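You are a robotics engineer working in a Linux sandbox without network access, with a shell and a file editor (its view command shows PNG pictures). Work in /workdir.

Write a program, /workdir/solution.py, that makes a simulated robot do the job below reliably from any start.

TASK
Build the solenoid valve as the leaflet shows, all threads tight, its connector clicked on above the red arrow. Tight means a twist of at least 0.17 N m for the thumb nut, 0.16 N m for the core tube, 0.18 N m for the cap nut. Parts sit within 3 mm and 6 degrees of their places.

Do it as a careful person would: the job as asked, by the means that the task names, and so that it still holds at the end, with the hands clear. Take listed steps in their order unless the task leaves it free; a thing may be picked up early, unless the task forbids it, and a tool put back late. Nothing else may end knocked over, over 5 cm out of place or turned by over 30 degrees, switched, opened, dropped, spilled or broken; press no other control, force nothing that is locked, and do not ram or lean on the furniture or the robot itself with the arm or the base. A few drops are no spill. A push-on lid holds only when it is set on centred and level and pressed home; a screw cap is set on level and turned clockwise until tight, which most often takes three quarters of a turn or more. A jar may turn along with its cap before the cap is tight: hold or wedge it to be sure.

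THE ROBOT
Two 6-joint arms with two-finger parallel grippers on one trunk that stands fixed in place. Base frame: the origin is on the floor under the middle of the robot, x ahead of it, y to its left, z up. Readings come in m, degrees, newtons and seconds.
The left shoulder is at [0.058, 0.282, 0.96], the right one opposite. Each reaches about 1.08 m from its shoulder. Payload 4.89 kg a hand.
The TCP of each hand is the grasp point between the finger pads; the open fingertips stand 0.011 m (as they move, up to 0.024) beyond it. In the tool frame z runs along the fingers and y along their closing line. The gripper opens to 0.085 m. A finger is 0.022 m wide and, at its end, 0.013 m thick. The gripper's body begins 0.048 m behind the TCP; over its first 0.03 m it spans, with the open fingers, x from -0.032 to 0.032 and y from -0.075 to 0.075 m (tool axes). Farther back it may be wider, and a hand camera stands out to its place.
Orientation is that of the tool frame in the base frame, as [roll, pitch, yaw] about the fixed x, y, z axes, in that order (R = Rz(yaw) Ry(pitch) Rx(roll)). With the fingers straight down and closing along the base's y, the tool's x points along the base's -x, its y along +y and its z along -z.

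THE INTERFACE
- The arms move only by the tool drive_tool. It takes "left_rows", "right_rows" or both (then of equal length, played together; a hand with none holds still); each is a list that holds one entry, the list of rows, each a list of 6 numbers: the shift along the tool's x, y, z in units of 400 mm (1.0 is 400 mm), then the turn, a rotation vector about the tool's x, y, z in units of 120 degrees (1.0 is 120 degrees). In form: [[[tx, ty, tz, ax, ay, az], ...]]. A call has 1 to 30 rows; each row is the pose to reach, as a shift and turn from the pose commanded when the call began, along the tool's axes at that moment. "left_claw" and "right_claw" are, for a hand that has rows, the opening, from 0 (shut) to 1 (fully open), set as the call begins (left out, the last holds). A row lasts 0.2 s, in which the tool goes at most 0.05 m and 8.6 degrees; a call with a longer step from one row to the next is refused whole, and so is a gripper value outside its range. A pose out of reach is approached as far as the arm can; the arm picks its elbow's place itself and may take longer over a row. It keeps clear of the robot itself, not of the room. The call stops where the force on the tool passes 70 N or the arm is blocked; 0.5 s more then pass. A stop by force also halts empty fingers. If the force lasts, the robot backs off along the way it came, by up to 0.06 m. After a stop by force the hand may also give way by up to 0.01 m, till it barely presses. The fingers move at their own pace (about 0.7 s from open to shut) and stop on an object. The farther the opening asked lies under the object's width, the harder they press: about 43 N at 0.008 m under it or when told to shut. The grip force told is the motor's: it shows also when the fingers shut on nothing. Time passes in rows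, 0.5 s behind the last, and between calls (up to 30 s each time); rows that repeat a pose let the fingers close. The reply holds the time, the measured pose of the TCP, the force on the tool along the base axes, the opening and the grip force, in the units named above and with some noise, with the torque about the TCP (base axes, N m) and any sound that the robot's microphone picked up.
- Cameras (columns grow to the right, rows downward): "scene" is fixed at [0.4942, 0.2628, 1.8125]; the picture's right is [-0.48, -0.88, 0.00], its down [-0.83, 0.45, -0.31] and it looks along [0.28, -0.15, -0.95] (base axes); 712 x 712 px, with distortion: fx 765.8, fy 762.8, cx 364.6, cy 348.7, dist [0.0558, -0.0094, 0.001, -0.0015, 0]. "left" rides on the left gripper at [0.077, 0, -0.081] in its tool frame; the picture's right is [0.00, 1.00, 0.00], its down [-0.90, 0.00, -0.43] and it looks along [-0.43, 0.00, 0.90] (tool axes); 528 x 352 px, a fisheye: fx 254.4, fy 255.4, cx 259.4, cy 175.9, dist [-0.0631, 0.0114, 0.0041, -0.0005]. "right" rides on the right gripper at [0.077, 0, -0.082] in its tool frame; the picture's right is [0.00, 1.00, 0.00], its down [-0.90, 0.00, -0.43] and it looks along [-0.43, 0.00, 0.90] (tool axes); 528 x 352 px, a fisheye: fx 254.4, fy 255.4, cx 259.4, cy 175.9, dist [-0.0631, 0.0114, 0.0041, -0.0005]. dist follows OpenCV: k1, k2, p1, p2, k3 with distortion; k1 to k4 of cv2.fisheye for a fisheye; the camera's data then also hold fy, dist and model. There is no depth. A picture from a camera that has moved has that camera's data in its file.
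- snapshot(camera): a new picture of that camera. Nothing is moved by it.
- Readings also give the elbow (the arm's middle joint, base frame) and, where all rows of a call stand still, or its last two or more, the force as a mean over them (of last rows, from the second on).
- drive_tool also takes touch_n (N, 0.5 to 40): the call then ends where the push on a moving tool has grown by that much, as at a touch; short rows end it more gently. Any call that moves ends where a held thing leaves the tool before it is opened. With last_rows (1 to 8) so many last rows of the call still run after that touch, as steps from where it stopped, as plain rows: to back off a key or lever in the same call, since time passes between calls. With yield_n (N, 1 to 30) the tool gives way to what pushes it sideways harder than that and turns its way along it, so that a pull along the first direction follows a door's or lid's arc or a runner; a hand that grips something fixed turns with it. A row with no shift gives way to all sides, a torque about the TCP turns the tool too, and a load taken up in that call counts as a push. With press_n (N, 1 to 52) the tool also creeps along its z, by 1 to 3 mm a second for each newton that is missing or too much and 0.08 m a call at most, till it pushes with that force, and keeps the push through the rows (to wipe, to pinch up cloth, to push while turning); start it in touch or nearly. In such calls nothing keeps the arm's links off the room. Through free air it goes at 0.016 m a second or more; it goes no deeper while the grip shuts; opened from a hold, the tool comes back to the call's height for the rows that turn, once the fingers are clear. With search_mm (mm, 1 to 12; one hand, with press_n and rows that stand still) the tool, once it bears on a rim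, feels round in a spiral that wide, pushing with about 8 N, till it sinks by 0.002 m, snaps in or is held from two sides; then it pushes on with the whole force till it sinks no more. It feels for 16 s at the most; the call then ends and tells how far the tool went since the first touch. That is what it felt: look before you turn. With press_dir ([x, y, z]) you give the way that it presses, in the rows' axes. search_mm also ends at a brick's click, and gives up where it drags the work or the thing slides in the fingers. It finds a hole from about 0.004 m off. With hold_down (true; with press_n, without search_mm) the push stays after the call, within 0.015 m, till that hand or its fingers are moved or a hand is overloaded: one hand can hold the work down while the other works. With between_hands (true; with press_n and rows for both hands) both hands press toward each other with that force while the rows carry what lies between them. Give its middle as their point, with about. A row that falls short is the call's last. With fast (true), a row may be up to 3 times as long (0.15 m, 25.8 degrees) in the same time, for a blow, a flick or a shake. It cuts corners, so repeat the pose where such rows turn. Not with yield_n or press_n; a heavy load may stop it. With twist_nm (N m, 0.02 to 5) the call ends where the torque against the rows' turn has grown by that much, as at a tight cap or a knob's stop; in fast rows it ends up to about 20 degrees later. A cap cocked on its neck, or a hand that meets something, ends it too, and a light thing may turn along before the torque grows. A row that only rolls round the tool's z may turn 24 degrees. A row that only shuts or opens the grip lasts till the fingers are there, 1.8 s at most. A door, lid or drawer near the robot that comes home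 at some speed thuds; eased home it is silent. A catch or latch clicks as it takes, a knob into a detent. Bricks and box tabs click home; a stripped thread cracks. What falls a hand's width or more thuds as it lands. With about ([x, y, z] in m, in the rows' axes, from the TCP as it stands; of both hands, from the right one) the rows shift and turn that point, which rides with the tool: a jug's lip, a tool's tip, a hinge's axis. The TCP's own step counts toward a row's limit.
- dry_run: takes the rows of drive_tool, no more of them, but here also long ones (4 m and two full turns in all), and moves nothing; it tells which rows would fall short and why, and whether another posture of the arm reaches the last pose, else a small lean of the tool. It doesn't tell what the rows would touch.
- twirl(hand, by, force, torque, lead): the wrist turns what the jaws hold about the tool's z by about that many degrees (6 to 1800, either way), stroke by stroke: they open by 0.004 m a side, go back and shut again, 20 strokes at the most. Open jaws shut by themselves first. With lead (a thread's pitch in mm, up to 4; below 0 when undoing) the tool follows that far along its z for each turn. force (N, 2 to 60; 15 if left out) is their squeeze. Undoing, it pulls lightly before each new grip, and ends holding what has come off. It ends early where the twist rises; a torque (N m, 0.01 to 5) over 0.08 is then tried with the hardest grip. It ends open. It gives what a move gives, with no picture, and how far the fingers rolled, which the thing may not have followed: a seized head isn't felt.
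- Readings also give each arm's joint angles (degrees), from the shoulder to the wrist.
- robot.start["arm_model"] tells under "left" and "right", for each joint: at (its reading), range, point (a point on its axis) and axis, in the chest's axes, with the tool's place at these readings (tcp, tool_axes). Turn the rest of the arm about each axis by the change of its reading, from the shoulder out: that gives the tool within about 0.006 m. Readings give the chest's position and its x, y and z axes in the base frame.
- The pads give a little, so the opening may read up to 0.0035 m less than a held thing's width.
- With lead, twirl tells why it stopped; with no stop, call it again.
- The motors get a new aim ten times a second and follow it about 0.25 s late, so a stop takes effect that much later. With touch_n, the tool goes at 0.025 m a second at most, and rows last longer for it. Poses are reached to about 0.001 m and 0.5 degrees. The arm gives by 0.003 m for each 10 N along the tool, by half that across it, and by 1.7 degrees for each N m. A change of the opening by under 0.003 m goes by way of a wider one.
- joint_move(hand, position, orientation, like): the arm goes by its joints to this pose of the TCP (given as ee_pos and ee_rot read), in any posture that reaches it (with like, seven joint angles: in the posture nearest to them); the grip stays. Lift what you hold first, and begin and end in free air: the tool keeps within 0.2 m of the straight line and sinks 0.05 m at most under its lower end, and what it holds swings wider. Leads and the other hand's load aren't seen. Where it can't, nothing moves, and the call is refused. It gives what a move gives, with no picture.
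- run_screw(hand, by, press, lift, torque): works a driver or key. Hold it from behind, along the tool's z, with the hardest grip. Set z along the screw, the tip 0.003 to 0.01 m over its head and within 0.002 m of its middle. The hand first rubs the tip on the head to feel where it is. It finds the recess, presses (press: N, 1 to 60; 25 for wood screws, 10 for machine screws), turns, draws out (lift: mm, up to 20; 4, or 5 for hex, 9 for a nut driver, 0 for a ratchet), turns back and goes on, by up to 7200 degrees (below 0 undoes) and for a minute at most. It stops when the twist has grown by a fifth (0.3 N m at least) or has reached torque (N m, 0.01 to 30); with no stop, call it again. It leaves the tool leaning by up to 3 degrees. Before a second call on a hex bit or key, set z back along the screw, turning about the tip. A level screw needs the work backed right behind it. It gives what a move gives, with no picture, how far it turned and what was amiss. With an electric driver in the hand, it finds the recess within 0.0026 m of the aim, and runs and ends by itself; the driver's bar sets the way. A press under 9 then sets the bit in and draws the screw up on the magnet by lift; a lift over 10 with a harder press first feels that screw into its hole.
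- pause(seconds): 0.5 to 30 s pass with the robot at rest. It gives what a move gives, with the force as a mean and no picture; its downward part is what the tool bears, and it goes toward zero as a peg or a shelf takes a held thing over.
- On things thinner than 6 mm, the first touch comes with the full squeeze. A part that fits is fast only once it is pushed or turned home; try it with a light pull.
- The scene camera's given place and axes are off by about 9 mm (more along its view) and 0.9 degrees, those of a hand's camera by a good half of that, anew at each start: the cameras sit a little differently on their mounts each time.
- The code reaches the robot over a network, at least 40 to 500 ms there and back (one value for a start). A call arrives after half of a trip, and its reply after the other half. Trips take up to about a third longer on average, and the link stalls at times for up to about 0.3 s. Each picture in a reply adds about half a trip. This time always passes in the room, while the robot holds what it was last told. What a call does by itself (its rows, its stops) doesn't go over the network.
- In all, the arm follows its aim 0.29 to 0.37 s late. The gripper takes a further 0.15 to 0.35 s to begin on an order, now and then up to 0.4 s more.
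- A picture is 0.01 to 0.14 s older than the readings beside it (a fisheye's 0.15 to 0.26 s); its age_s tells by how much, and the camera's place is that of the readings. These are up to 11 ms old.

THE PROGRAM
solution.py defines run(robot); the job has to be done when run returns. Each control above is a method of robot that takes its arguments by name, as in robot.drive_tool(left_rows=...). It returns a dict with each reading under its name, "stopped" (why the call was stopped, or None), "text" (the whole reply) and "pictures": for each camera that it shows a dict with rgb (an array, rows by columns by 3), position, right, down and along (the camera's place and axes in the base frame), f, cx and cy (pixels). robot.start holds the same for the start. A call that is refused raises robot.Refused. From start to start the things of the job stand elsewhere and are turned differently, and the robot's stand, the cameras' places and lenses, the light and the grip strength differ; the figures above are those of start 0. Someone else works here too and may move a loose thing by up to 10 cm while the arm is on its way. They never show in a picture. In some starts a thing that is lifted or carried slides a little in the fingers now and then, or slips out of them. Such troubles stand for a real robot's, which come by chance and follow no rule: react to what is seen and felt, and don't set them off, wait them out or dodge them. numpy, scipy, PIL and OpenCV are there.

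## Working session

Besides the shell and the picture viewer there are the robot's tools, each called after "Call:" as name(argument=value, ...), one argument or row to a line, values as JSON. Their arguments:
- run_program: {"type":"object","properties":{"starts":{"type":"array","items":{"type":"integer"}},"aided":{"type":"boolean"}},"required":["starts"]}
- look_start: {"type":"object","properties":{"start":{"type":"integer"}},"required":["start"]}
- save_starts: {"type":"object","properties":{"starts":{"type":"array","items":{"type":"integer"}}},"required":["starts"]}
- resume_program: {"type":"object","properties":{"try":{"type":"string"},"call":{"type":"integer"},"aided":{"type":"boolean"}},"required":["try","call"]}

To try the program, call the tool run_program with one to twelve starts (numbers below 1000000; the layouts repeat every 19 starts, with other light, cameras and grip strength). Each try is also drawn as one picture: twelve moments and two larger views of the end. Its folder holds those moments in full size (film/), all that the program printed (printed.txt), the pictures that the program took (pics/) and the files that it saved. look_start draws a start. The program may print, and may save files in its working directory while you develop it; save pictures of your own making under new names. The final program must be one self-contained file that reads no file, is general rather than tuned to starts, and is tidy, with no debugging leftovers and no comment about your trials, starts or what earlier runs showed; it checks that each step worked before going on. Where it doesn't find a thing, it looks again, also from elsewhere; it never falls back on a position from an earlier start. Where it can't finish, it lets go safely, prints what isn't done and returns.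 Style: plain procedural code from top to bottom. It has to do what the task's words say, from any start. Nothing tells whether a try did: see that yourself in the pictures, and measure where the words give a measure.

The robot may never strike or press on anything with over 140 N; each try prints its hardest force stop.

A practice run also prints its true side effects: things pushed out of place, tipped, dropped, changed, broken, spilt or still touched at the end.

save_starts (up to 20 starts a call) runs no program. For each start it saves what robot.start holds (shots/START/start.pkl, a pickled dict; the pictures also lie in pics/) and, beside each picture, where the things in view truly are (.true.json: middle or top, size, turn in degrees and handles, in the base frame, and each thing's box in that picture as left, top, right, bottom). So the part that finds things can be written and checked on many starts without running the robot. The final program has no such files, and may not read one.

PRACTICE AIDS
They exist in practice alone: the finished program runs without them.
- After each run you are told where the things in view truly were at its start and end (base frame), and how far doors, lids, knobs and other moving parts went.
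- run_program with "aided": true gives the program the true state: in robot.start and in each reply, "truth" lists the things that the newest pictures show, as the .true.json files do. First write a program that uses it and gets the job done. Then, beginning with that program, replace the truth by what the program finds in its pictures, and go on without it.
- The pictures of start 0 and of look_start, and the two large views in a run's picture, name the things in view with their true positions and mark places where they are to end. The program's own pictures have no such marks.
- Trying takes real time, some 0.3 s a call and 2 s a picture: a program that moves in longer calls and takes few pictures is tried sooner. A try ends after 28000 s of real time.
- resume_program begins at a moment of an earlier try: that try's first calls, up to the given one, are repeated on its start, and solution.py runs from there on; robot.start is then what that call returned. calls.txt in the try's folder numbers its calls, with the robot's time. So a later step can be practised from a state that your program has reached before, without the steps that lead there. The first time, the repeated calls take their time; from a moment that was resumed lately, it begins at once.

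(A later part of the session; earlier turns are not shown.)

Call:
run_program(
  starts=[119,120,121,122,123,124,125,126,127,128,129,130],
  aided=false,
)

```text
start 119: the program ran to its end; ended at 2225 s after 721 calls; force stops 0; side effects: none; picture: runs/026_start119/film.png
truly, at the start (base frame, m): valve body middle [0.716, -0.13, 0.77], turned -72.0 degrees; strainer middle [0.645, 0.119, 0.748], turned 139.0 degrees; diaphragm middle [0.852, -0.041, 0.748], turned 146.0 degrees; large spring middle [0.82, 0.241, 0.748], turned -91.0 degrees; valve bonnet middle [0.734, 0.403, 0.755], turned -131.0 degrees; plunger middle [0.776, -0.291, 0.759], turned 150.0 degrees; small spring middle [0.928, -0.263, 0.747], turned -58.0 degrees; valve coil middle [0.923, -0.381, 0.761], turned 59.0 degrees; coil ring middle [0.915, -0.02, 0.744], turned -106.0 degrees; thumb nut middle [0.672, 0.28, 0.751], turned 82.0 degrees; thumb nut middle [0.617, 0.17, 0.751], turned 47.0 degrees; core tube middle [0.68, 0.028, 0.777], turned 0.0 degrees; cap nut middle [0.84, -0.179, 0.747], turned -26.0 degrees; connector middle [0.659, -0.289, 0.755], turned -92.0 degrees
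truly, at the end (base frame, m): valve body middle [0.716, -0.13, 0.77], turned -72.0 degrees; valve bonnet middle [0.717, -0.13, 0.795], turned -72.0 degrees; plunger middle [0.716, -0.13, 0.821], turned 158.0 degrees; valve coil middle [0.703, -0.134, 0.836], turned -72.0 degrees; coil ring middle [0.716, -0.13, 0.862], turned -106.0 degrees; thumb nut middle [0.701, -0.084, 0.799], turned 55.0 degrees; thumb nut middle [0.731, -0.175, 0.799], turned 32.0 degrees; core tube middle [0.717, -0.13, 0.839], turned 10.0 degrees; cap nut middle [0.717, -0.13, 0.873], turned -59.0 degrees; connector middle [0.677, -0.143, 0.842], turned -72.0 degrees
The thumb nut is tight: 0.28 N m.
The thumb nut is tight: 0.28 N m.
The core tube is tight: 0.36 N m.
The cap nut is tight: 0.31 N m.
The valve is built.

start 120: the program ran to its end; ended at 1958 s after 615 calls; force stops 0; side effects: none; picture: runs/026_start120/film.png
truly, at the start (base frame, m): valve body middle [0.817, -0.11, 0.77], turned 52.0 degrees; strainer middle [0.729, 0.061, 0.748], turned 90.0 degrees; diaphragm middle [0.84, 0.057, 0.748], turned 142.0 degrees; large spring middle [0.623, 0.282, 0.748], turned -127.0 degrees; valve bonnet middle [0.714, 0.153, 0.755], turned -89.0 degrees; plunger middle [0.769, -0.281, 0.759], turned 17.0 degrees; small spring middle [0.722, -0.325, 0.747], turned 34.0 degrees; valve coil middle [0.656, -0.481, 0.761], turned 90.0 degrees; coil ring middle [0.939, -0.447, 0.744], turned 56.0 degrees; thumb nut middle [0.913, 0.102, 0.751], turned 61.0 degrees; thumb nut middle [0.831, 0.238, 0.751], turned 62.0 degrees; core tube middle [0.683, -0.132, 0.777], turned -91.0 degrees; cap nut middle [0.686, -0.083, 0.747], turned -95.0 degrees; connector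 middle [0.854, -0.332, 0.755], turned -34.0 degrees
truly, at the end (base frame, m): valve body middle [0.817, -0.109, 0.77], turned 52.0 degrees; valve bonnet middle [0.817, -0.109, 0.795], turned -128.0 degrees; valve coil middle [0.828, -0.118, 0.836], turned 52.0 degrees; coil ring middle [0.817, -0.109, 0.862], turned 47.0 degrees; thumb nut middle [0.846, -0.071, 0.799], turned 40.0 degrees; thumb nut middle [0.788, -0.147, 0.799], turned 46.0 degrees; core tube middle [0.817, -0.109, 0.839], turned -82.0 degrees; cap nut middle [0.817, -0.109, 0.873], turned -104.0 degrees; connector middle [0.85, -0.135, 0.842], turned 53.0 degrees
The thumb nut is tight: 0.55 N m.
The thumb nut is tight: 0.37 N m.
The core tube is tight: 0.51 N m.
The cap nut is tight: 0.49 N m.
The valve is built.

start 121: the program ran to its end; ended at 2331 s after 682 calls; force stops 0; side effects: none; picture: runs/026_start121/film.png
truly, at the start (base frame, m): valve body middle [0.761, -0.136, 0.77], turned -59.0 degrees; strainer middle [0.782, 0.157, 0.748], turned -128.0 degrees; diaphragm middle [0.788, 0.315, 0.748], turned -45.0 degrees; large spring middle [0.946, 0.096, 0.748], turned 151.0 degrees; valve bonnet middle [0.77, 0.432, 0.755], turned -144.0 degrees; plunger middle [0.625, -0.306, 0.759], turned -77.0 degrees; small spring middle [0.75, -0.301, 0.747], turned -72.0 degrees; valve coil middle [0.698, 0.078, 0.761], turned -6.0 degrees; coil ring middle [0.893, -0.253, 0.744], turned 44.0 degrees; thumb nut middle [0.81, 0.04, 0.751], turned -134.0 degrees; thumb nut middle [0.676, 0.328, 0.751], turned 50.0 degrees; core tube middle [0.627, -0.105, 0.777], turned -49.0 degrees; cap nut middle [0.712, -0.357, 0.747], turned -139.0 degrees; connector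 middle [0.899, -0.161, 0.755], turned 56.0 degrees
truly, at the end (base frame, m): valve body middle [0.761, -0.136, 0.77], turned -59.0 degrees; valve bonnet middle [0.76, -0.137, 0.795], turned -60.0 degrees; valve coil middle [0.748, -0.144, 0.836], turned -59.0 degrees; coil ring middle [0.76, -0.137, 0.862], turned 54.0 degrees; thumb nut middle [0.785, -0.178, 0.799], turned -153.0 degrees; thumb nut middle [0.736, -0.095, 0.799], turned 24.0 degrees; core tube middle [0.76, -0.137, 0.839], turned -60.0 degrees; cap nut middle [0.76, -0.137, 0.873], turned -169.0 degrees; connector middle [0.724, -0.158, 0.842], turned -59.0 degrees
The thumb nut is tight: 0.42 N m.
The thumb nut is tight: 0.36 N m.
Mishap at the small spring: the small spring is not gripped as meant.
The core tube is tight: 0.71 N m.
The cap nut is tight: 0.49 N m.
The valve is built.

start 122: the program ran to its end; ended at 2464 s after 717 calls; force stops 0; side effects: none; picture: runs/026_start122/film.png
truly, at the start (base frame, m): valve body middle [0.766, -0.006, 0.77], turned 100.0 degrees; strainer middle [1.01, 0.152, 0.748], turned -160.0 degrees; diaphragm middle [0.763, 0.298, 0.748], turned 62.0 degrees; large spring middle [1.014, 0.208, 0.748], turned -174.0 degrees; valve bonnet middle [0.936, 0.043, 0.755], turned -80.0 degrees; plunger middle [0.802, -0.205, 0.759], turned 72.0 degrees; small spring middle [0.685, -0.423, 0.747], turned 117.0 degrees; valve coil middle [0.932, -0.319, 0.761], turned 130.0 degrees; coil ring middle [0.833, -0.345, 0.744], turned 111.0 degrees; thumb nut middle [0.846, 0.183, 0.751], turned -13.0 degrees; thumb nut middle [0.885, -0.174, 0.751], turned 164.0 degrees; core tube middle [0.824, -0.28, 0.777], turned 94.0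 degrees; cap nut middle [0.787, -0.512, 0.747], turned 100.0 degrees; connector middle [0.93, -0.417, 0.755], turned -34.0 degrees
truly, at the end (base frame, m): valve body middle [0.766, -0.006, 0.77], turned 100.0 degrees; valve bonnet middle [0.767, -0.006, 0.795], turned -80.0 degrees; plunger middle [0.767, -0.005, 0.821], turned 84.0 degrees; valve coil middle [0.78, -0.004, 0.836], turned 100.0 degrees; coil ring middle [0.767, -0.006, 0.862], turned 101.0 degrees; thumb nut middle [0.758, 0.041, 0.799], turned -23.0 degrees; thumb nut middle [0.775, -0.054, 0.799], turned 155.0 degrees; core tube middle [0.767, -0.006, 0.839], turned 105.0 degrees; cap nut middle [0.767, -0.006, 0.873], turned 95.0 degrees; connector middle [0.807, 0.001, 0.842], turned 100.0 degrees
Mishap at the diaphragm: the thumb nut is not where it was.
The thumb nut is tight: 0.37 N m.
The thumb nut is tight: 0.39 N m.
The core tube is tight: 0.42 N m.
The cap nut is tight: 0.42 N m.
The valve is built.

start 123: the program ran to its end; ended at 2108 s after 700 calls; force stops 0; side effects: none; picture: runs/026_start123/film.png
truly, at the start (base frame, m): valve body middle [0.712, -0.164, 0.77], turned 162.0 degrees; strainer middle [0.721, -0.028, 0.748], turned -118.0 degrees; diaphragm middle [0.835, 0.086, 0.748], turned -27.0 degrees; large spring middle [0.745, 0.225, 0.748], turned 36.0 degrees; valve bonnet middle [0.859, -0.094, 0.755], turned 87.0 degrees; plunger middle [0.724, -0.468, 0.759], turned -146.0 degrees; small spring middle [0.623, -0.274, 0.747], turned 63.0 degrees; valve coil middle [0.84, -0.407, 0.761], turned -164.0 degrees; coil ring middle [0.727, -0.409, 0.744], turned 153.0 degrees; thumb nut middle [0.804, 0.167, 0.751], turned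 73.0 degrees; thumb nut middle [0.705, 0.316, 0.751], turned -124.0 degrees; core tube middle [0.661, -0.328, 0.777], turned -148.0 degrees; cap nut middle [0.873, -0.251, 0.747], turned -62.0 degrees; connector middle [0.761, -0.286, 0.755], turned 15.0 degrees
truly, at the end (base frame, m): valve body middle [0.712, -0.164, 0.77], turned 162.0 degrees; valve bonnet middle [0.711, -0.164, 0.795], turned 161.0 degrees; valve coil middle [0.716, -0.151, 0.836], turned 161.0 degrees; coil ring middle [0.711, -0.163, 0.862], turned 144.0 degrees; thumb nut middle [0.666, -0.149, 0.799], turned 43.0 degrees; thumb nut middle [0.757, -0.179, 0.799], turned -141.0 degrees; cap nut middle [0.711, -0.164, 0.873], turned -71.0 degrees; connector middle [0.725, -0.125, 0.842], turned 162.0 degrees
The thumb nut is tight: 0.34 N m.
The thumb nut is tight: 0.35 N m.
The core tube is tight: 0.47 N m.
The cap nut is tight: 0.35 N m.
The valve is built.

start 124: the program ran to its end; ended at 2132 s after 621 calls; force stops 0; side effects: none; picture: runs/026_start124/film.png
truly, at the start (base frame, m): valve body middle [0.847, -0.052, 0.77], turned 101.0 degrees; strainer middle [0.912, 0.373, 0.748], turned -16.0 degrees; diaphragm middle [0.714, 0.036, 0.748], turned -50.0 degrees; large spring middle [0.843, 0.28, 0.748], turned 80.0 degrees; valve bonnet middle [0.747, 0.181, 0.755], turned 57.0 degrees; plunger middle [0.712, -0.021, 0.759], turned 37.0 degrees; small spring middle [0.772, 0.085, 0.747], turned -96.0 degrees; valve coil middle [0.749, -0.251, 0.761], turned -159.0 degrees; coil ring middle [1.034, -0.27, 0.744], turned 171.0 degrees; thumb nut middle [0.825, 0.327, 0.751], turned 110.0 degrees; thumb nut middle [0.73, 0.314, 0.751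], turned -18.0 degrees; core tube middle [0.709, -0.098, 0.777], turned 109.0 degrees; cap nut middle [0.885, -0.375, 0.747], turned -37.0 degrees; connector middle [1.007, -0.338, 0.755], turned 30.0 degrees
truly, at the end (base frame, m): valve body middle [0.83, -0.056, 0.77], turned 101.0 degrees; valve bonnet middle [0.83, -0.056, 0.795], turned 102.0 degrees; plunger middle [0.83, -0.056, 0.821], turned 57.0 degrees; valve coil middle [0.843, -0.054, 0.836], turned 101.0 degrees; coil ring middle [0.829, -0.056, 0.862], turned -173.0 degrees; thumb nut middle [0.839, -0.103, 0.799], turned 101.0 degrees; thumb nut middle [0.82, -0.009, 0.799], turned -53.0 degrees; core tube middle [0.83, -0.056, 0.839], turned 119.0 degrees; cap nut middle [0.83, -0.056, 0.873], turned -40.0 degrees; connector middle [0.87, -0.049, 0.842], turned 101.0 degrees
The thumb nut is tight: 0.35 N m.
The thumb nut is tight: 0.35 N m.
The core tube is tight: 0.58 N m.
The cap nut is tight: 0.35 N m.
The valve is built.

start 125: the program ran to its end; ended at 2966 s after 1043 calls; force stops 0; side effects: none; picture: runs/026_start125/film.png
truly, at the start (base frame, m): valve body middle [0.78, -0.051, 0.77], turned -97.0 degrees; strainer middle [0.69, -0.092, 0.748], turned -147.0 degrees; diaphragm middle [0.88, -0.008, 0.748], turned -70.0 degrees; large spring middle [0.786, 0.252, 0.748], turned 171.0 degrees; valve bonnet middle [0.772, 0.143, 0.755], turned 175.0 degrees; plunger middle [1.099, -0.252, 0.759], turned 130.0 degrees; small spring middle [0.8, -0.272, 0.747], turned -19.0 degrees; valve coil middle [0.927, -0.156, 0.761], turned -20.0 degrees; coil ring middle [0.754, -0.281, 0.744], turned -55.0 degrees; thumb nut middle [0.712, 0.212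, 0.751], turned 117.0 degrees; thumb nut middle [0.943, 0.029, 0.751], turned -94.0 degrees; core tube middle [0.868, -0.238, 0.777], turned 24.0 degrees; cap nut middle [0.675, -0.257, 0.747], turned -106.0 degrees; connector middle [0.989, -0.278, 0.755], turned 59.0 degrees
truly, at the end (base frame, m): valve body middle [0.78, -0.051, 0.77], turned -97.0 degrees; valve bonnet middle [0.779, -0.051, 0.795], turned 83.0 degrees; valve coil middle [0.766, -0.049, 0.836], turned -97.0 degrees; coil ring middle [0.78, -0.051, 0.862], turned -65.0 degrees; thumb nut middle [0.774, -0.099, 0.799], turned 16.0 degrees; thumb nut middle [0.785, -0.003, 0.799], turned -111.0 degrees; cap nut middle [0.779, -0.051, 0.873], turned -126.0 degrees; connector middle [0.738, -0.046, 0.842], turned -97.0 degrees
Mishap at the thumb nut: the left hand was stopped: stopped in row 16 (left hand): the held thing left the tool; the commanded pose is now the measured one.
The thumb nut is tight: 0.26 N m.
The thumb nut is tight: 0.27 N m.
Mishap at the plunger: the plunger has not been seen.
The core tube is tight: 0.35 N m.
The cap nut is tight: 0.27 N m.
The valve is built.

start 126: the program ran to its end; ended at 2192 s after 660 calls; force stops 0; side effects: none; picture: runs/026_start126/film.png
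truly, at the start (base frame, m): valve body middle [0.727, 0.005, 0.77], turned 95.0 degrees; strainer middle [0.744, 0.364, 0.748], turned 155.0 degrees; diaphragm middle [0.811, 0.226, 0.748], turned 61.0 degrees; large spring middle [0.678, 0.427, 0.748], turned 67.0 degrees; valve bonnet middle [0.871, 0.061, 0.755], turned 64.0 degrees; plunger middle [0.745, -0.375, 0.759], turned 153.0 degrees; small spring middle [0.82, -0.275, 0.747], turned 141.0 degrees; valve coil middle [0.92, -0.387, 0.761], turned -163.0 degrees; coil ring middle [0.783, -0.123, 0.744], turned 49.0 degrees; thumb nut middle [0.82, 0.375, 0.751], turned -157.0 degrees; thumb nut middle [0.879, 0.195, 0.751], turned 154.0 degrees; core tube middle [0.678, -0.292, 0.777], turned -1.0 degrees; cap nut middle [1.023, -0.2, 0.747], turned 88.0 degrees; connector middle [1.003, -0.282, 0.755], turned -58.0 degrees
truly, at the end (base frame, m): valve body middle [0.727, 0.005, 0.77], turned 95.0 degrees; valve bonnet middle [0.727, 0.005, 0.795], turned 95.0 degrees; plunger middle [0.728, 0.005, 0.821], turned 174.0 degrees; small spring middle [0.727, 0.005, 0.841], turned 131.0 degrees; valve coil middle [0.741, 0.006, 0.836], turned 95.0 degrees; coil ring middle [0.728, 0.004, 0.862], turned 39.0 degrees; thumb nut middle [0.731, -0.042, 0.799], turned -177.0 degrees; thumb nut middle [0.723, 0.053, 0.799], turned 136.0 degrees; core tube middle [0.727, 0.005, 0.839], turned 9.0 degrees; cap nut middle [0.727, 0.005, 0.873], turned 81.0 degrees; connector middle [0.769, 0.008, 0.842], turned 95.0 degrees
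Mishap at the bonnet: the bonnet is not where it seemed to be.
The thumb nut is tight: 0.42 N m.
The thumb nut is tight: 0.41 N m.
The core tube is tight: 0.53 N m.
The cap nut is tight: 0.45 N m.
The valve is built.

start 127: the program ran to its end; ended at 2251 s after 688 calls; force stops 0; side effects: none; picture: runs/026_start127/film.png
truly, at the start (base frame, m): valve body middle [0.883, -0.017, 0.77], turned 179.0 degrees; strainer middle [0.894, 0.244, 0.748], turned 36.0 degrees; diaphragm middle [0.698, 0.239, 0.748], turned 140.0 degrees; large spring middle [0.836, 0.151, 0.748], turned 49.0 degrees; valve bonnet middle [0.879, 0.403, 0.755], turned 42.0 degrees; plunger middle [0.798, -0.124, 0.759], turned -122.0 degrees; small spring middle [0.743, -0.049, 0.747], turned -150.0 degrees; valve coil middle [0.862, -0.274, 0.761], turned -55.0 degrees; coil ring middle [0.687, -0.043, 0.744], turned 145.0 degrees; thumb nut middle [0.843, 0.076, 0.751], turned -35.0 degrees; thumb nut middle [0.703, 0.047, 0.751], turned -40.0 degrees; core tube middle [0.865, -0.11, 0.777], turned -137.0 degrees; cap nut middle [0.704, -0.194, 0.747], turned 135.0 degrees; connector middle [0.897, -0.192, 0.755], turned 60.0 degrees
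truly, at the end (base frame, m): valve body middle [0.835, -0.011, 0.77], turned 156.0 degrees; valve bonnet middle [0.835, -0.012, 0.795], turned -24.0 degrees; valve coil middle [0.84, 0.0, 0.836], turned 156.0 degrees; coil ring middle [0.836, -0.012, 0.862], turned 126.0 degrees; thumb nut middle [0.791, 0.009, 0.799], turned -89.0 degrees; thumb nut middle [0.879, -0.031, 0.799], turned -164.0 degrees; cap nut middle [0.835, -0.012, 0.873], turned 130.0 degrees; connector middle [0.852, 0.026, 0.842], turned 156.0 degrees
The thumb nut is tight: 0.47 N m.
Mishap at the thumb nut: the thumb nut is not gripped as meant.
The thumb nut is tight: 0.39 N m.
The core tube is tight: 0.39 N m.
The cap nut is tight: 0.37 N m.
The valve is built.

start 128: the program ran to its end; ended at 2198 s after 719 calls; force stops 0; side effects: none; picture: runs/026_start128/film.png
truly, at the start (base frame, m): valve body middle [0.7, -0.13, 0.77], turned 114.0 degrees; strainer middle [0.766, 0.081, 0.748], turned -123.0 degrees; diaphragm middle [0.663, 0.109, 0.748], turned 14.0 degrees; large spring middle [0.775, 0.016, 0.748], turned 179.0 degrees; valve bonnet middle [0.76, 0.342, 0.755], turned -50.0 degrees; plunger middle [0.682, -0.404, 0.759], turned -147.0 degrees; small spring middle [0.752, -0.304, 0.747], turned 179.0 degrees; valve coil middle [0.964, -0.361, 0.761], turned -162.0 degrees; coil ring middle [0.831, -0.242, 0.744], turned 115.0 degrees; thumb nut middle [0.674, 0.029, 0.751], turned -82.0 degrees; thumb nut middle [0.882, 0.071, 0.751], turned 29.0 degrees; core tube middle [0.708, -0.34, 0.777], turned 179.0 degrees; cap nut middle [0.86, -0.495, 0.747], turned 2.0 degrees; connector middle [0.881, -0.039, 0.755], turned 70.0 degrees
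truly, at the end (base frame, m): valve body middle [0.699, -0.13, 0.77], turned 114.0 degrees; valve bonnet middle [0.699, -0.131, 0.795], turned -66.0 degrees; plunger middle [0.699, -0.131, 0.821], turned -136.0 degrees; small spring middle [0.7, -0.13, 0.841], turned 179.0 degrees; valve coil middle [0.712, -0.125, 0.836], turned 113.0 degrees; coil ring middle [0.699, -0.13, 0.862], turned 134.0 degrees; thumb nut middle [0.68, -0.086, 0.799], turned -91.0 degrees; thumb nut middle [0.719, -0.173, 0.799], turned 1.0 degrees; core tube middle [0.699, -0.131, 0.839], turned 170.0 degrees; cap nut middle [0.699, -0.131, 0.873], turned -21.0 degrees; connector middle [0.738, -0.114, 0.842], turned 113.0 degrees
Mishap at the large spring: the large spring does not sit in its place.
The thumb nut is tight: 0.34 N m.
The thumb nut is tight: 0.34 N m.
The core tube is tight: 0.45 N m.
The cap nut is tight: 0.38 N m.
The valve is built.

start 129: the program ran to its end; ended at 3907 s after 1205 calls; force stops 0; side effects: none; picture: runs/026_start129/film.png
truly, at the start (base frame, m): valve body middle [0.87, -0.094, 0.77], turned -176.0 degrees; strainer middle [0.735, -0.156, 0.748], turned -88.0 degrees; diaphragm middle [0.694, 0.35, 0.748], turned 15.0 degrees; large spring middle [0.866, 0.368, 0.748], turned -115.0 degrees; valve bonnet middle [0.848, 0.221, 0.755], turned -81.0 degrees; plunger middle [0.663, -0.025, 0.759], turned 133.0 degrees; small spring middle [0.751, 0.101, 0.747], turned 138.0 degrees; valve coil middle [0.74, 0.023, 0.761], turned -177.0 degrees; coil ring middle [0.805, -0.28, 0.744], turned 45.0 degrees; thumb nut middle [0.922, 0.345, 0.751], turned -76.0 degrees; thumb nut middle [0.94, 0.099, 0.751], turned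 -121.0 degrees; core tube middle [0.91, -0.273, 0.777], turned -20.0 degrees; cap nut middle [0.726, -0.367, 0.747], turned 2.0 degrees; connector middle [0.681, -0.127, 0.755], turned -56.0 degrees
truly, at the end (base frame, m): valve body middle [0.851, -0.084, 0.77], turned 177.0 degrees; valve bonnet middle [0.852, -0.084, 0.795], turned -3.0 degrees; valve coil middle [0.852, -0.071, 0.836], turned 178.0 degrees; coil ring middle [0.852, -0.084, 0.862], turned 55.0 degrees; thumb nut middle [0.803, -0.081, 0.799], turned -76.0 degrees; thumb nut middle [0.899, -0.086, 0.799], turned 147.0 degrees; cap nut middle [0.852, -0.084, 0.873], turned -35.0 degrees; connector middle [0.853, -0.042, 0.842], turned 178.0 degrees
Mishap at the thumb nut: the right hand was stopped: stopped in row 11 (right hand): the held thing left the tool; the commanded pose is now the measured one.
Mishap at the thumb nut: the fingers met something at the thumb nut.
Mishap at the thumb nut: the left hand was stopped: stopped in row 23 (left hand): the held thing left the tool; the commanded pose is now the measured one.
Mishap at the thumb nut: the fingers met something at the thumb nut.
The thumb nut is tight: 0.31 N m.
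The thumb nut is tight: 0.35 N m.
The core tube is tight: 0.51 N m.
Mishap at the coil: the right hand was stopped: stopped in row 9 (right hand): the held thing left the tool; the commanded pose is now the measured one.
The cap nut is tight: 0.42 N m.
The valve is built.

start 130: the program ran to its end; ended at 1961 s after 605 calls; force stops 0; side effects: none; picture: runs/026_start130/film.png
truly, at the start (base frame, m): valve body middle [0.716, -0.051, 0.77], turned 38.0 degrees; strainer middle [0.92, -0.016, 0.748], turned 90.0 degrees; diaphragm middle [0.903, 0.148, 0.748], turned -88.0 degrees; large spring middle [0.82, 0.129, 0.748], turned -47.0 degrees; valve bonnet middle [0.745, 0.232, 0.755], turned 92.0 degrees; plunger middle [0.838, -0.319, 0.759], turned 170.0 degrees; small spring middle [0.733, -0.214, 0.747], turned 128.0 degrees; valve coil middle [0.87, -0.583, 0.761], turned 93.0 degrees; coil ring middle [0.759, -0.531, 0.744], turned 94.0 degrees; thumb nut middle [0.678, 0.294, 0.751], turned 44.0 degrees; thumb nut middle [0.877, -0.102, 0.751], turned -36.0 degrees; core tube middle [0.851, -0.174, 0.777], turned 159.0 degrees; cap nut middle [0.782, -0.246, 0.747], turned 54.0 degrees; connector middle [0.913, -0.291, 0.755], turned -11.0 degrees
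truly, at the end (base frame, m): valve body middle [0.716, -0.051, 0.77], turned 38.0 degrees; valve bonnet middle [0.717, -0.052, 0.795], turned 38.0 degrees; plunger middle [0.716, -0.052, 0.821], turned -170.0 degrees; small spring middle [0.716, -0.052, 0.841], turned 118.0 degrees; valve coil middle [0.725, -0.062, 0.836], turned 38.0 degrees; coil ring middle [0.716, -0.052, 0.862], turned 84.0 degrees; thumb nut middle [0.678, -0.081, 0.799], turned 17.0 degrees; thumb nut middle [0.754, -0.022, 0.799], turned -54.0 degrees; core tube middle [0.717, -0.052, 0.839], turned 170.0 degrees; cap nut middle [0.717, -0.052, 0.873], turned 52.0 degrees; connector middle [0.743, -0.084, 0.842], turned 39.0 degrees
The thumb nut is tight: 0.45 N m.
The thumb nut is tight: 0.36 N m.
The core tube is tight: 0.50 N m.
The cap nut is tight: 0.35 N m.
The valve is built.
```

View /workdir/runs/026_start128/film.png

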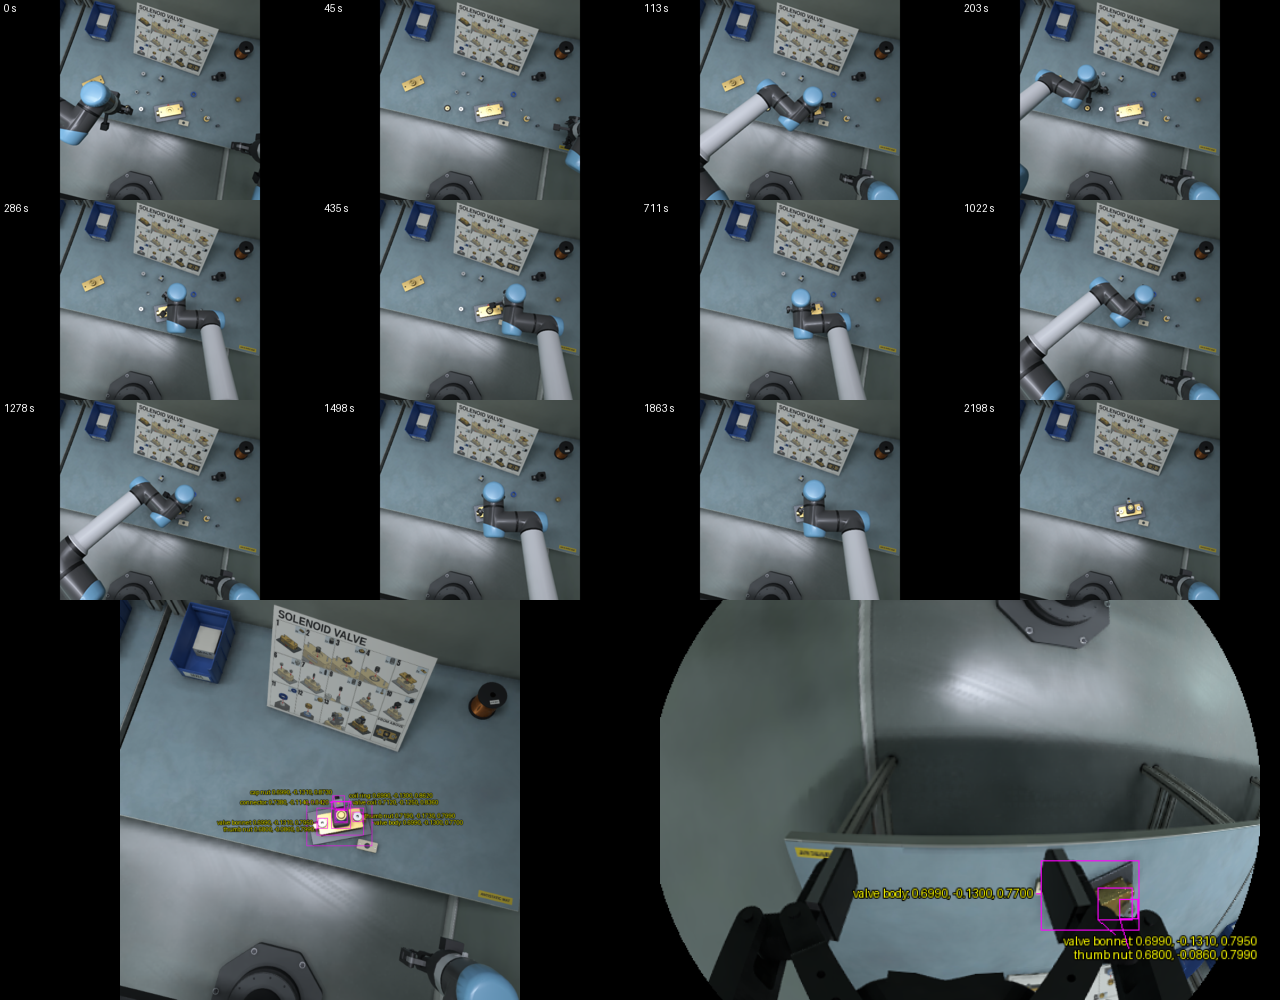

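View /workdir/runs/026_start129/film.png

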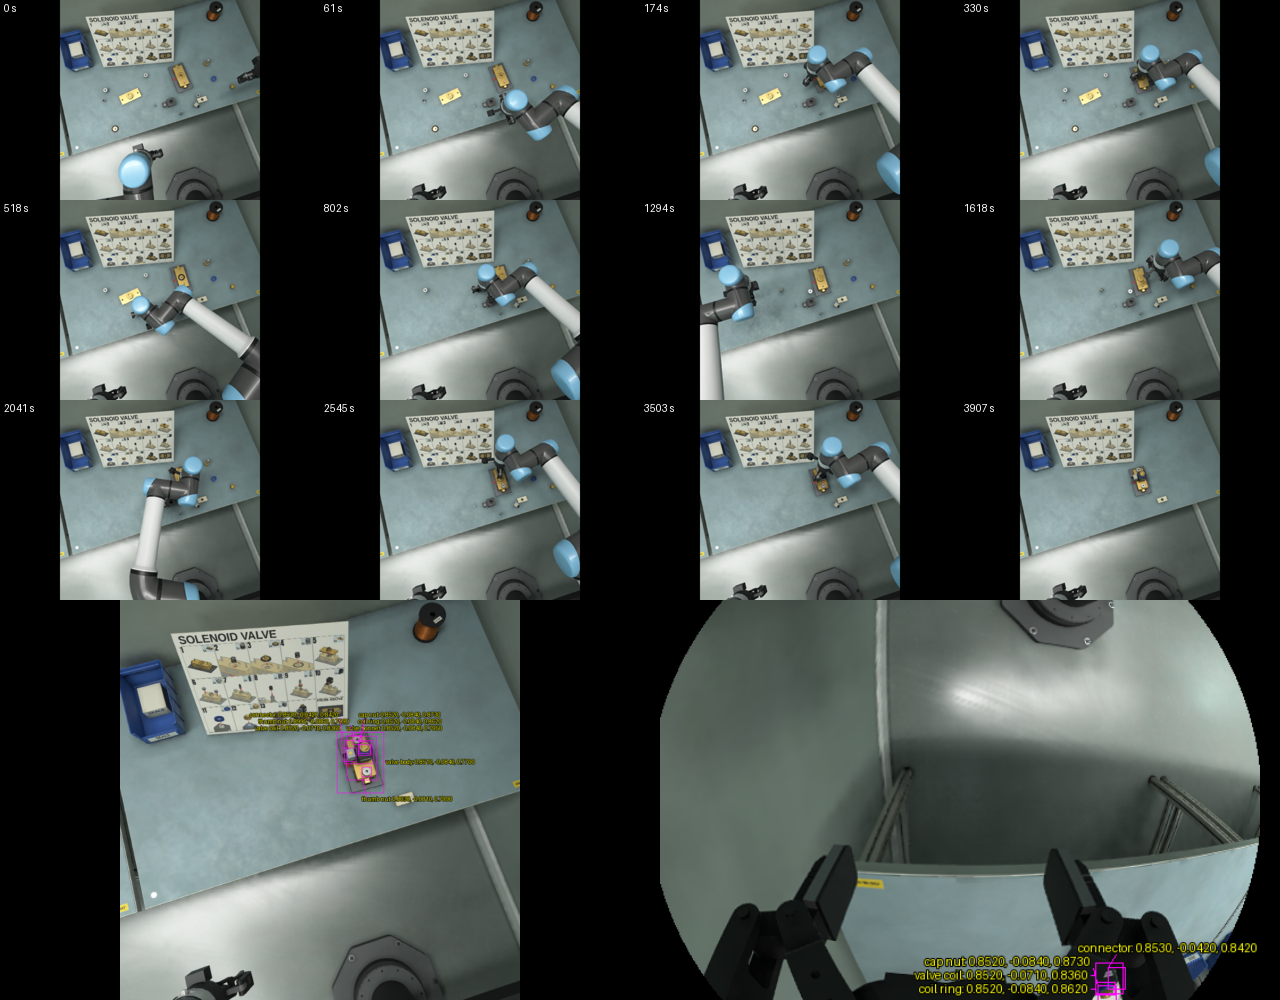

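```bash
cd /workdir && cp solution.py tmp/solution_026.py && rm -rf tmp/src_026 && cp -r src tmp/src_026 && ls runs/026_start128 runs/026_start128/film && ls runs/026_start128/pics | wc -l && head -30 runs/026_start128/calls.txt && cat runs/026_start128/printed.txt
```

```text
runs/026_start128:
calls.txt
film
film.png
pics
printed.txt
solution.py

runs/026_start128/film:
00_0s.png
01_45s.png
02_113s.png
03_203s.png
04_286s.png
05_435s.png
06_711s.png
07_1022s.png
08_1278s.png
09_1498s.png
10_1863s.png
11_2198s.png
368
1 3.8 s drive_tool
2 6.8 s drive_tool
3 7.0 s snapshot
4 10.6 s drive_tool
5 14.7 s drive_tool
6 14.8 s snapshot
7 17.6 s drive_tool
8 17.7 s snapshot
9 20.5 s drive_tool
10 20.6 s snapshot
11 23.5 s drive_tool
12 23.6 s snapshot
13 30.2 s drive_tool
14 30.3 s snapshot
15 33.4 s drive_tool
16 33.5 s snapshot
17 36.6 s drive_tool
18 36.7 s snapshot
19 41.2 s drive_tool
20 45.2 s drive_tool
21 45.4 s snapshot
22 48.2 s drive_tool
23 48.3 s snapshot
24 51.1 s drive_tool
25 51.2 s snapshot
26 54.1 s drive_tool
27 54.2 s snapshot
28 61.0 s drive_tool
29 61.2 s snapshot
30 64.3 s drive_tool
Mishap at the large spring: the large spring does not sit in its place.
The thumb nut is tight: 0.34 N m.
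The thumb nut is tight: 0.34 N m.
The core tube is tight: 0.45 N m.
The cap nut is tight: 0.38 N m.
The valve is built.
```

```bash
cd /workdir && ls runs/026_start128/pics | head -5; python3 - <<'E'
import glob,json,re
calls={int(l.split()[0]):float(l.split()[1]) for l in open('runs/026_start128/calls.txt')}
fs=sorted(glob.glob('runs/026_start128/pics/*.png')+glob.glob('runs/026_start128/pics/*.jpg'))
print(len(fs))
snap=[(k,t) for k,t in calls.items()]
for f in fs[:100]:
    print(f.split('/')[-1], end=' ')
print()
print([ (l.split()[0],l.split()[1]) for l in open('runs/026_start128/calls.txt') if 'snapshot' in l][:100])
E
```

```text
000_left.json
000_left.png
000_right.json
000_right.png
000_scene.json
184
000_left.png 000_right.png 000_scene.png 004_right.png 008_left.png 010_left.png 013_left.png 015_left.png 018_left.png 020_left.png 023_left.png 027_right.png 029_right.png 032_right.png 034_right.png 037_right.png 039_right.png 042_right.png 046_left.png 049_left.png 051_left.png 054_left.png 056_left.png 059_left.png 061_left.png 064_left.png 068_right.png 071_right.png 073_right.png 076_right.png 078_right.png 081_right.png 083_right.png 085_right.png 089_left.png 092_left.png 098_left.png 100_left.png 112_left.png 114_left.png 118_right.png 121_right.png 127_right.png 129_right.png 138_right.png 141_right.png 144_left.png 147_left.png 153_left.png 155_left.png 166_left.png 168_left.png 172_left.png 174_left.png 176_left.png 178_left.png 181_left.png 183_left.png 185_left.png 188_right.png 190_right.png 193_right.png 195_right.png 197_right.png 199_right.png 201_right.png 205_right.png 207_right.png 209_right.png 211_right.png 213_right.png 216_right.png 218_right.png 220_right.png 223_left.png 225_left.png 228_left.png 230_left.png 232_left.png 234_left.png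 236_left.png 240_left.png 245_left.png 248_left.png 257_left.png 259_left.png 263_right.png 265_right.png 267_right.png 270_right.png 275_right.png 278_right.png 362_right.png 364_right.png 366_right.png 368_right.png 370_right.png 372_right.png 376_left.png 378_left.png 
[('3', '7.0'), ('6', '14.8'), ('8', '17.7'), ('10', '20.6'), ('12', '23.6'), ('14', '30.3'), ('16', '33.5'), ('18', '36.7'), ('21', '45.4'), ('23', '48.3'), ('25', '51.2'), ('27', '54.2'), ('29', '61.2'), ('31', '64.4'), ('33', '67.6'), ('36', '86.2'), ('38', '89.4'), ('40', '92.2'), ('42', '96.6'), ('44', '99.2'), ('46', '106.0'), ('48', '108.8'), ('50', '113.2'), ('53', '127.4'), ('55', '130.6'), ('57', '133.4'), ('59', '137.8'), ('61', '140.3'), ('63', '147.2'), ('65', '149.9'), ('67', '154.4'), ('70', '195.0'), ('73', '199.5'), ('78', '207.9'), ('80', '212.9'), ('90', '230.4'), ('92', '234.8'), ('95', '246.3'), ('98', '250.8'), ('103', '260.9'), ('105', '266.9'), ('113', '282.1'), ('115', '286.5'), ('118', '296.7'), ('121', '301.2'), ('126', '309.7'), ('128', '314.7'), ('138', '333.6'), ('140', '337.9'), ('143', '346.2'), ('145', '349.2'), ('147', '352.2'), ('149', '355.1'), ('151', '361.9'), ('153', '365.1'), ('155', '368.5'), ('158', '377.2'), ('160', '380.0'), ('162', '383.0'), ('164', '386.0'), ('166', '392.8'), ('168', '395.9'), ('170', '398.9'), ('173', '438.0'), ('175', '442.4'), ('177', '446.7'), ('179', '451.1'), ('181', '455.9'), ('183', '460.2'), ('185', '462.6'), ('187', '466.9'), ('190', '478.2'), ('192', '482.6'), ('194', '487.0'), ('196', '491.4'), ('198', '496.6'), ('200', '500.9'), ('202', '507.7'), ('205', '514.0'), ('210', '526.0'), ('213', '536.1'), ('221', '554.8'), ('223', '559.2'), ('226', '571.5'), ('228', '576.1'), ('230', '583.0'), ('233', '589.9'), ('238', '599.9'), ('240',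 '604.0'), ('319', '891.3'), ('321', '895.7'), ('323', '900.1'), ('325', '904.5'), ('327', '910.1'), ('329', '914.5'), ('332', '925.8'), ('334', '930.2'), ('336', '934.6'), ('338', '939.1'), ('340', '945.4')]
```

```bash
cd /workdir && cat src/a_head.py
```

```text
"""Builds the solenoid valve of the leaflet. Lengths are in mm, angles in degrees."""
import math
from collections import namedtuple
from copy import copy
from functools import lru_cache
from itertools import islice, product
from types import SimpleNamespace

import cv2
import numpy as np
from scipy.spatial.transform import Rotation

HANDS = ('left', 'right')
S = SimpleNamespace()   # the robot, its newest readings and all that has been found out


# ---------------------------------------------------------------- frames and shapes

def frame(shift=(0, 0, 0), turn=(0, 0, 0)):
    T = np.eye(4)
    T[:3, :3] = cv2.Rodrigues(np.radians(np.asarray(turn, float)))[0]
    T[:3, 3] = shift
    return T


def inv(T):
    return np.linalg.inv(T)


def apply(T, points):
    return points @ T[:3, :3].T + T[:3, 3]


def wrap(angle, period=360):
    return (angle + period / 2) % period - period / 2


def norm(v):
    return np.linalg.norm(v, axis=-1)


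def yaw_of(T):
    return math.degrees(math.atan2(T[1, 0], T[0, 0]))


def tilt_of(T):
    return math.degrees(math.acos(np.clip(T[2, 2], -1, 1)))


def apart(a, b):
    return math.dist(a[:2], b[:2])


def heading(yaw):
    return np.array([math.cos(math.radians(yaw)), math.sin(math.radians(yaw)), 0])


def box(half_x, half_y, corner, z0, z1, x=0, y=0):
    """A shape is a tuple of such upright prisms; the last number tells solid from hollow."""
    return x, y, half_x, half_y, corner, z0, z1, 1


def rod(radius, z0, z1, x=0):
    return box(radius, radius, radius, z0, z1, x)


def bore(radius, z0, z1, x=0):
    return x, 0, radius, radius, radius, z0 - 0.01, z1 + 0.01, -1


def inside(shape, P, skin=0.15):
    found = np.zeros(P.shape[:-1], bool)
    for x, y, hx, hy, corner, z0, z1, sign in shape:
        off = np.hypot(np.maximum(abs(P[..., 0] - x) - hx + corner, 0),
                       np.maximum(abs(P[..., 1] - y) - hy + corner, 0)) - corner
        hit = (off < -sign * skin) & (P[..., 2] > z0 + sign * skin) & (P[..., 2] < z1 - sign * skin)
        found = found | hit if sign > 0 else found & ~hit
    return found


@lru_cache(None)
def outline(prism, step):
    """Evenly spaced points round a prism's cross-section, and the tangents there."""
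    x, y, hx, hy, corner = prism[:5]
    angle = (np.arange(257) + 0.5) * np.pi / 128
    normal = np.c_[np.cos(angle), np.sin(angle)]
    path = (x, y) + np.sign(normal) * (hx - corner, hy - corner) + corner * normal
    run = np.r_[0, np.cumsum(norm(np.diff(path, axis=0)))]
    at = np.linspace(0, run[-1], 4 * max(3, round(run[-1] / step / 4)), endpoint=False)
    points, ahead = (np.c_[np.interp(s, run, path[:, 0]), np.interp(s, run, path[:, 1])] for s in (at, at + 0.05))
    return points, (ahead - points) / norm(ahead - points)[:, None]


@lru_cache(400)
def seen_edges(shape, eye, step):
    """Points and tangents of the rims and side contours that an eye can see (shape's frame)."""
    eye, points, tangents = np.array(eye), [], []
    for prism in shape:
        rim, along = outline(prism, step)
        for z in prism[5:7]:
            points.append(np.c_[rim, np.full(len(rim), z)])
            tangents.append(np.c_[along, np.zeros(len(rim))])
        if prism[7] > 0:
            fine = outline(prism, 0.5)[0]
            ray, middle = fine - eye[:2], prism[:2] - eye[:2]
            side = np.arctan2(middle[0] * ray[:, 1] - middle[1] * ray[:, 0], ray @ middle)
            heights = np.arange(prism[5] + step / 2, prism[6], step)
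            for i in (side.argmin(), side.argmax()):
                points.append(np.c_[np.tile(fine[i], (len(heights), 1)), heights])
                tangents.append(np.tile((0, 0, 1.0), (len(heights), 1)))
    points, tangents = np.vstack(points), np.vstack(tangents)
    ray = (eye - points) / norm(eye - points)[:, None]
    keep = inside(shape, points, -0.2) & (norm(np.cross(ray, tangents)) > 0.3)
    keep[keep] = ~hidden(shape, points[keep], eye)
    return points[keep], tangents[keep]


def hidden(shape, points, eye):
    ray = (eye - points) / norm(eye - points)[:, None]
    return inside(shape, points[:, None] + np.r_[0, np.geomspace(0.6, 90, 28)][:, None] * ray[:, None]).any(1)


@lru_cache(None)
def cloud(shape, step):
    """Points all over the outside of a shape."""
    points = []
    for prism in (p for p in shape if p[7] > 0):
        rim = outline(prism, step)[0]
        for z in np.linspace(prism[5], prism[6], math.ceil((prism[6] - prism[5]) / step) + 1):
            points.append(np.c_[rim, np.full(len(rim), z)])
        for share in np.arange(0, 1, step / max(prism[2:4])):
            ring = prism[:2] + share * (outline(prism, step / max(share, 0.01))[0] - prism[:2])
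            points += [np.c_[ring, np.full(len(ring), z)] for z in prism[5:7]]
    return np.vstack(points)


def tip_reach(gap):
    """How far the fingertips stand beyond the TCP."""
    return math.sqrt(57.15 ** 2 - (gap / 2 - 5.85) ** 2) - 32.85


def hand_shape(gap):
    """Fingers, knuckles, inner and outer links, palm, body, wrist and camera in the tool frame."""
    half, tip = round(gap) / 2, tip_reach(round(gap))
    jaws = [prism for side in (-1, 1) for prism in (box(11.5, 7, 1, tip - 42, tip, 0, side * (half + 6.5)),
                                                    box(14, 13, 1, tip - 62, tip - 40, 0, side * (half + 16)),
                                                    box(20, 9, 1, -70, tip - 40, 0, side * (half + 7)),
                                                    box(14, 11, 1, -70, -33, 0, side * 64))]
    return (*jaws, box(22, 40, 5, -60, -48), box(33, 64 + half / 4, 20, -100, -48), rod(46, -300, -62),
            box(35, 24, 5, -125, -60, 67))


# ---------------------------------------------------------------- the parts

STUD = 48.4     # the studs' distance from the valve's axis
PLUG = 36.4     # the plug's distance from the coil's axis, on the side of the red arrow (-y)

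SHAPES = {
    'valve body': (box(85, 48, 0.5, 0, 7.5), box(60.2, 28.1, 4, 7.5, 39.8), bore(20.2, 34.2, 39.8),
                   bore(10, 16.5, 34.2), rod(3, 39.8, 59.3, STUD), rod(3, 39.8, 59.3, -STUD)),
    'strainer': (rod(9, 0, 16.8), bore(6.5, 0, 16.8)),
    'diaphragm': (rod(18.9, 0.3, 3), rod(13, 3, 5), rod(5.8, 5, 16.6)),
    'large spring': (rod(8.4, 0, 16.5), bore(7, 0, 16.5)),
    'bonnet': (box(60.1, 28, 4, 0, 7.5), rod(17.6, 7.5, 21.2), rod(10.5, 21.2, 29.5), bore(8, 22, 29.5),
               bore(3.75, 0, 7.5, STUD), bore(3.75, 0, 7.5, -STUD)),
    'thumb nut': (rod(12.1, 10.1, 22), rod(6.4, 0, 10.1), bore(3.4, 0, 22)),
    'plunger': (rod(6.8, 0, 31.8), rod(3.4, 31.8, 38.5)),
    'small spring': (rod(5.9, 0, 14.5), bore(4.7, 0, 14.5)),
    'core tube': (rod(9.4, 12.1, 60.7), rod(16.5, 0, 12.1), rod(3.3, 60.7, 73.7)),
    'coil': (box(22, 22, 6, 0, 41.9), box(13.7, 13.4, 1, 0, 11.4, 0, -35.4),
             box(7, 4.7, 1, 11.4, 18.8, 0, -PLUG), bore(10.2, 0, 41.9)),
    'coil ring': (rod(16, 0, 8.4), bore(10.5, 0, 8.4)),
    'cap nut': (rod(13.6, 0, 11.4), rod(9, 11.4, 14.8), bore(3.4, 0, 10)),
    'connector': (box(12.7, 10.85, 1.5, 0, 29.7), box(5.3, 5.5, 1, 14.5, 21.5, 0, -16.3), rod(3.7, 29.7, 29.9)),
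    'block': (box(28, 14, 3, 0, 16), bore(8, 0, 16)),    # no part of the valve, but its hole looks like one
}
# How much redder, bluer and brighter than the mat each part looks (logarithms).
COLOURS = {'valve body': (0.18, -0.27, -0.2), 'strainer': (0.08, -0.03, -0.17), 'diaphragm': (0.21, -0.31, -0.46),
           'large spring': (0.05, -0.02, -0.25), 'bonnet': (0.23, -0.42, -0.04), 'thumb nut': (0.08, -0.03, 0),
           'plunger': (0.02, 0.02, -0.67), 'small spring': (0.06, -0.02, -0.22), 'core tube': (0.12, -0.17, -0.12),
           'coil': (0.09, -0.02, -0.79), 'coil ring': (-0.16, 0.38, -0.44), 'cap nut': (0.21, -0.39, -0.02),
           'connector': (0.09, -0.06, -0.23), 'block': (0.14, -0.14, 0.22)}
EITHER_WAY_UP = ('strainer', 'large spring', 'small spring', 'coil ring')

# How an upright part is held: which of its prisms, and how far up it the fingertips end.
GRIPS = {'valve body': (1, 13), 'strainer': (0, 10.5), 'diaphragm': (2, 8), 'large spring': (0, 3.5),
         'bonnet': (1, 9.5), 'thumb nut': (0, 10), 'plunger': (0, 11), 'small spring': (0, 2), 'core tube': (0, 25),
         'coil': (0, 15), 'coil ring': (0, 1.8), 'cap nut': (0, 2), 'connector': (0, 12)}

# The leaflet's steps. Heights are those of the part's foot over the bench: where it enters, where it stops while
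# it is held, and where it ends. shows is the least support of its edges in pictures when it is there. A thread needs
# a twist (N m); tips is the fingertips' height while it is run down, and rim their height on the part's widest rim.
Step = namedtuple('Step', 'name mouth stop seat shows x y twist tips rim', defaults=(0,) * 5)
STEPS = (Step('strainer', 34.2, 29.3, 16.3, 0.5),
         Step('diaphragm', 39.8, 34, 34, 0.55),
         Step('large spring', 50.8, 40, 39.2, 0.38),
         Step('bonnet', 59.5, 39.9, 39.9, 0.5),
         Step('thumb nut', 59.5, 54.2, 47.6, 0.3, x=STUD, twist=0.17, tips=63.5, rim=59),
         Step('thumb nut', 59.5, 54.2, 47.6, 0.3, x=-STUD, twist=0.17, tips=63.5, rim=59),
         Step('plunger', 69.5, 61.9, 61.9, 0.3),
         Step('small spring', 100.5, 95, 93.7, 0.24),
         Step('core tube', 108.3, 66.1, 62, 0.33, twist=0.16, tips=90, rim=67.5),
         Step('coil', 122.7, 74.6, 74.6, 0.42),
         Step('coil ring', 122.7, 116.8, 116.8, 0.5),
         Step('cap nut', 135.7, 133.8, 125.8, 0.39, twist=0.18, tips=129, rim=128),
         Step('connector', 93.5, 92, 86.6, 0.42, y=-PLUG))
PITCH = 1.0     # of all threads
SNUG = 0.26     # N m, the twist at which a part has been run down its thread
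FIRM = 0.34     # N m, the twist at which a thread is at its end
PLAY = 11       # how much wider than a part the fingers open to go round it
```

```bash
cd /workdir && cat > tmp/sheet.py <<'E'
import sys,glob,cv2,numpy as np,json
run,out=sys.argv[1],sys.argv[2]
names=sys.argv[3:]
ims=[]
for n in names:
    f=glob.glob(f'{run}/pics/{n}_*.png')[0]
    im=cv2.imread(f)
    im=cv2.resize(im,(528,352))
    cv2.putText(im,f.split('/')[-1],(5,18),0,0.6,(0,255,255),2)
    ims.append(im)
while len(ims)%3: ims.append(np.zeros_like(ims[0]))
cv2.imwrite(out,np.vstack([np.hstack(ims[i:i+3]) for i in range(0,len(ims),3)]))
E
python3 tmp/sheet.py runs/026_start128 tmp/v128.png 153 155 166 168 205 207 209 211 213 216 218 220
```

```text
(no output)
```

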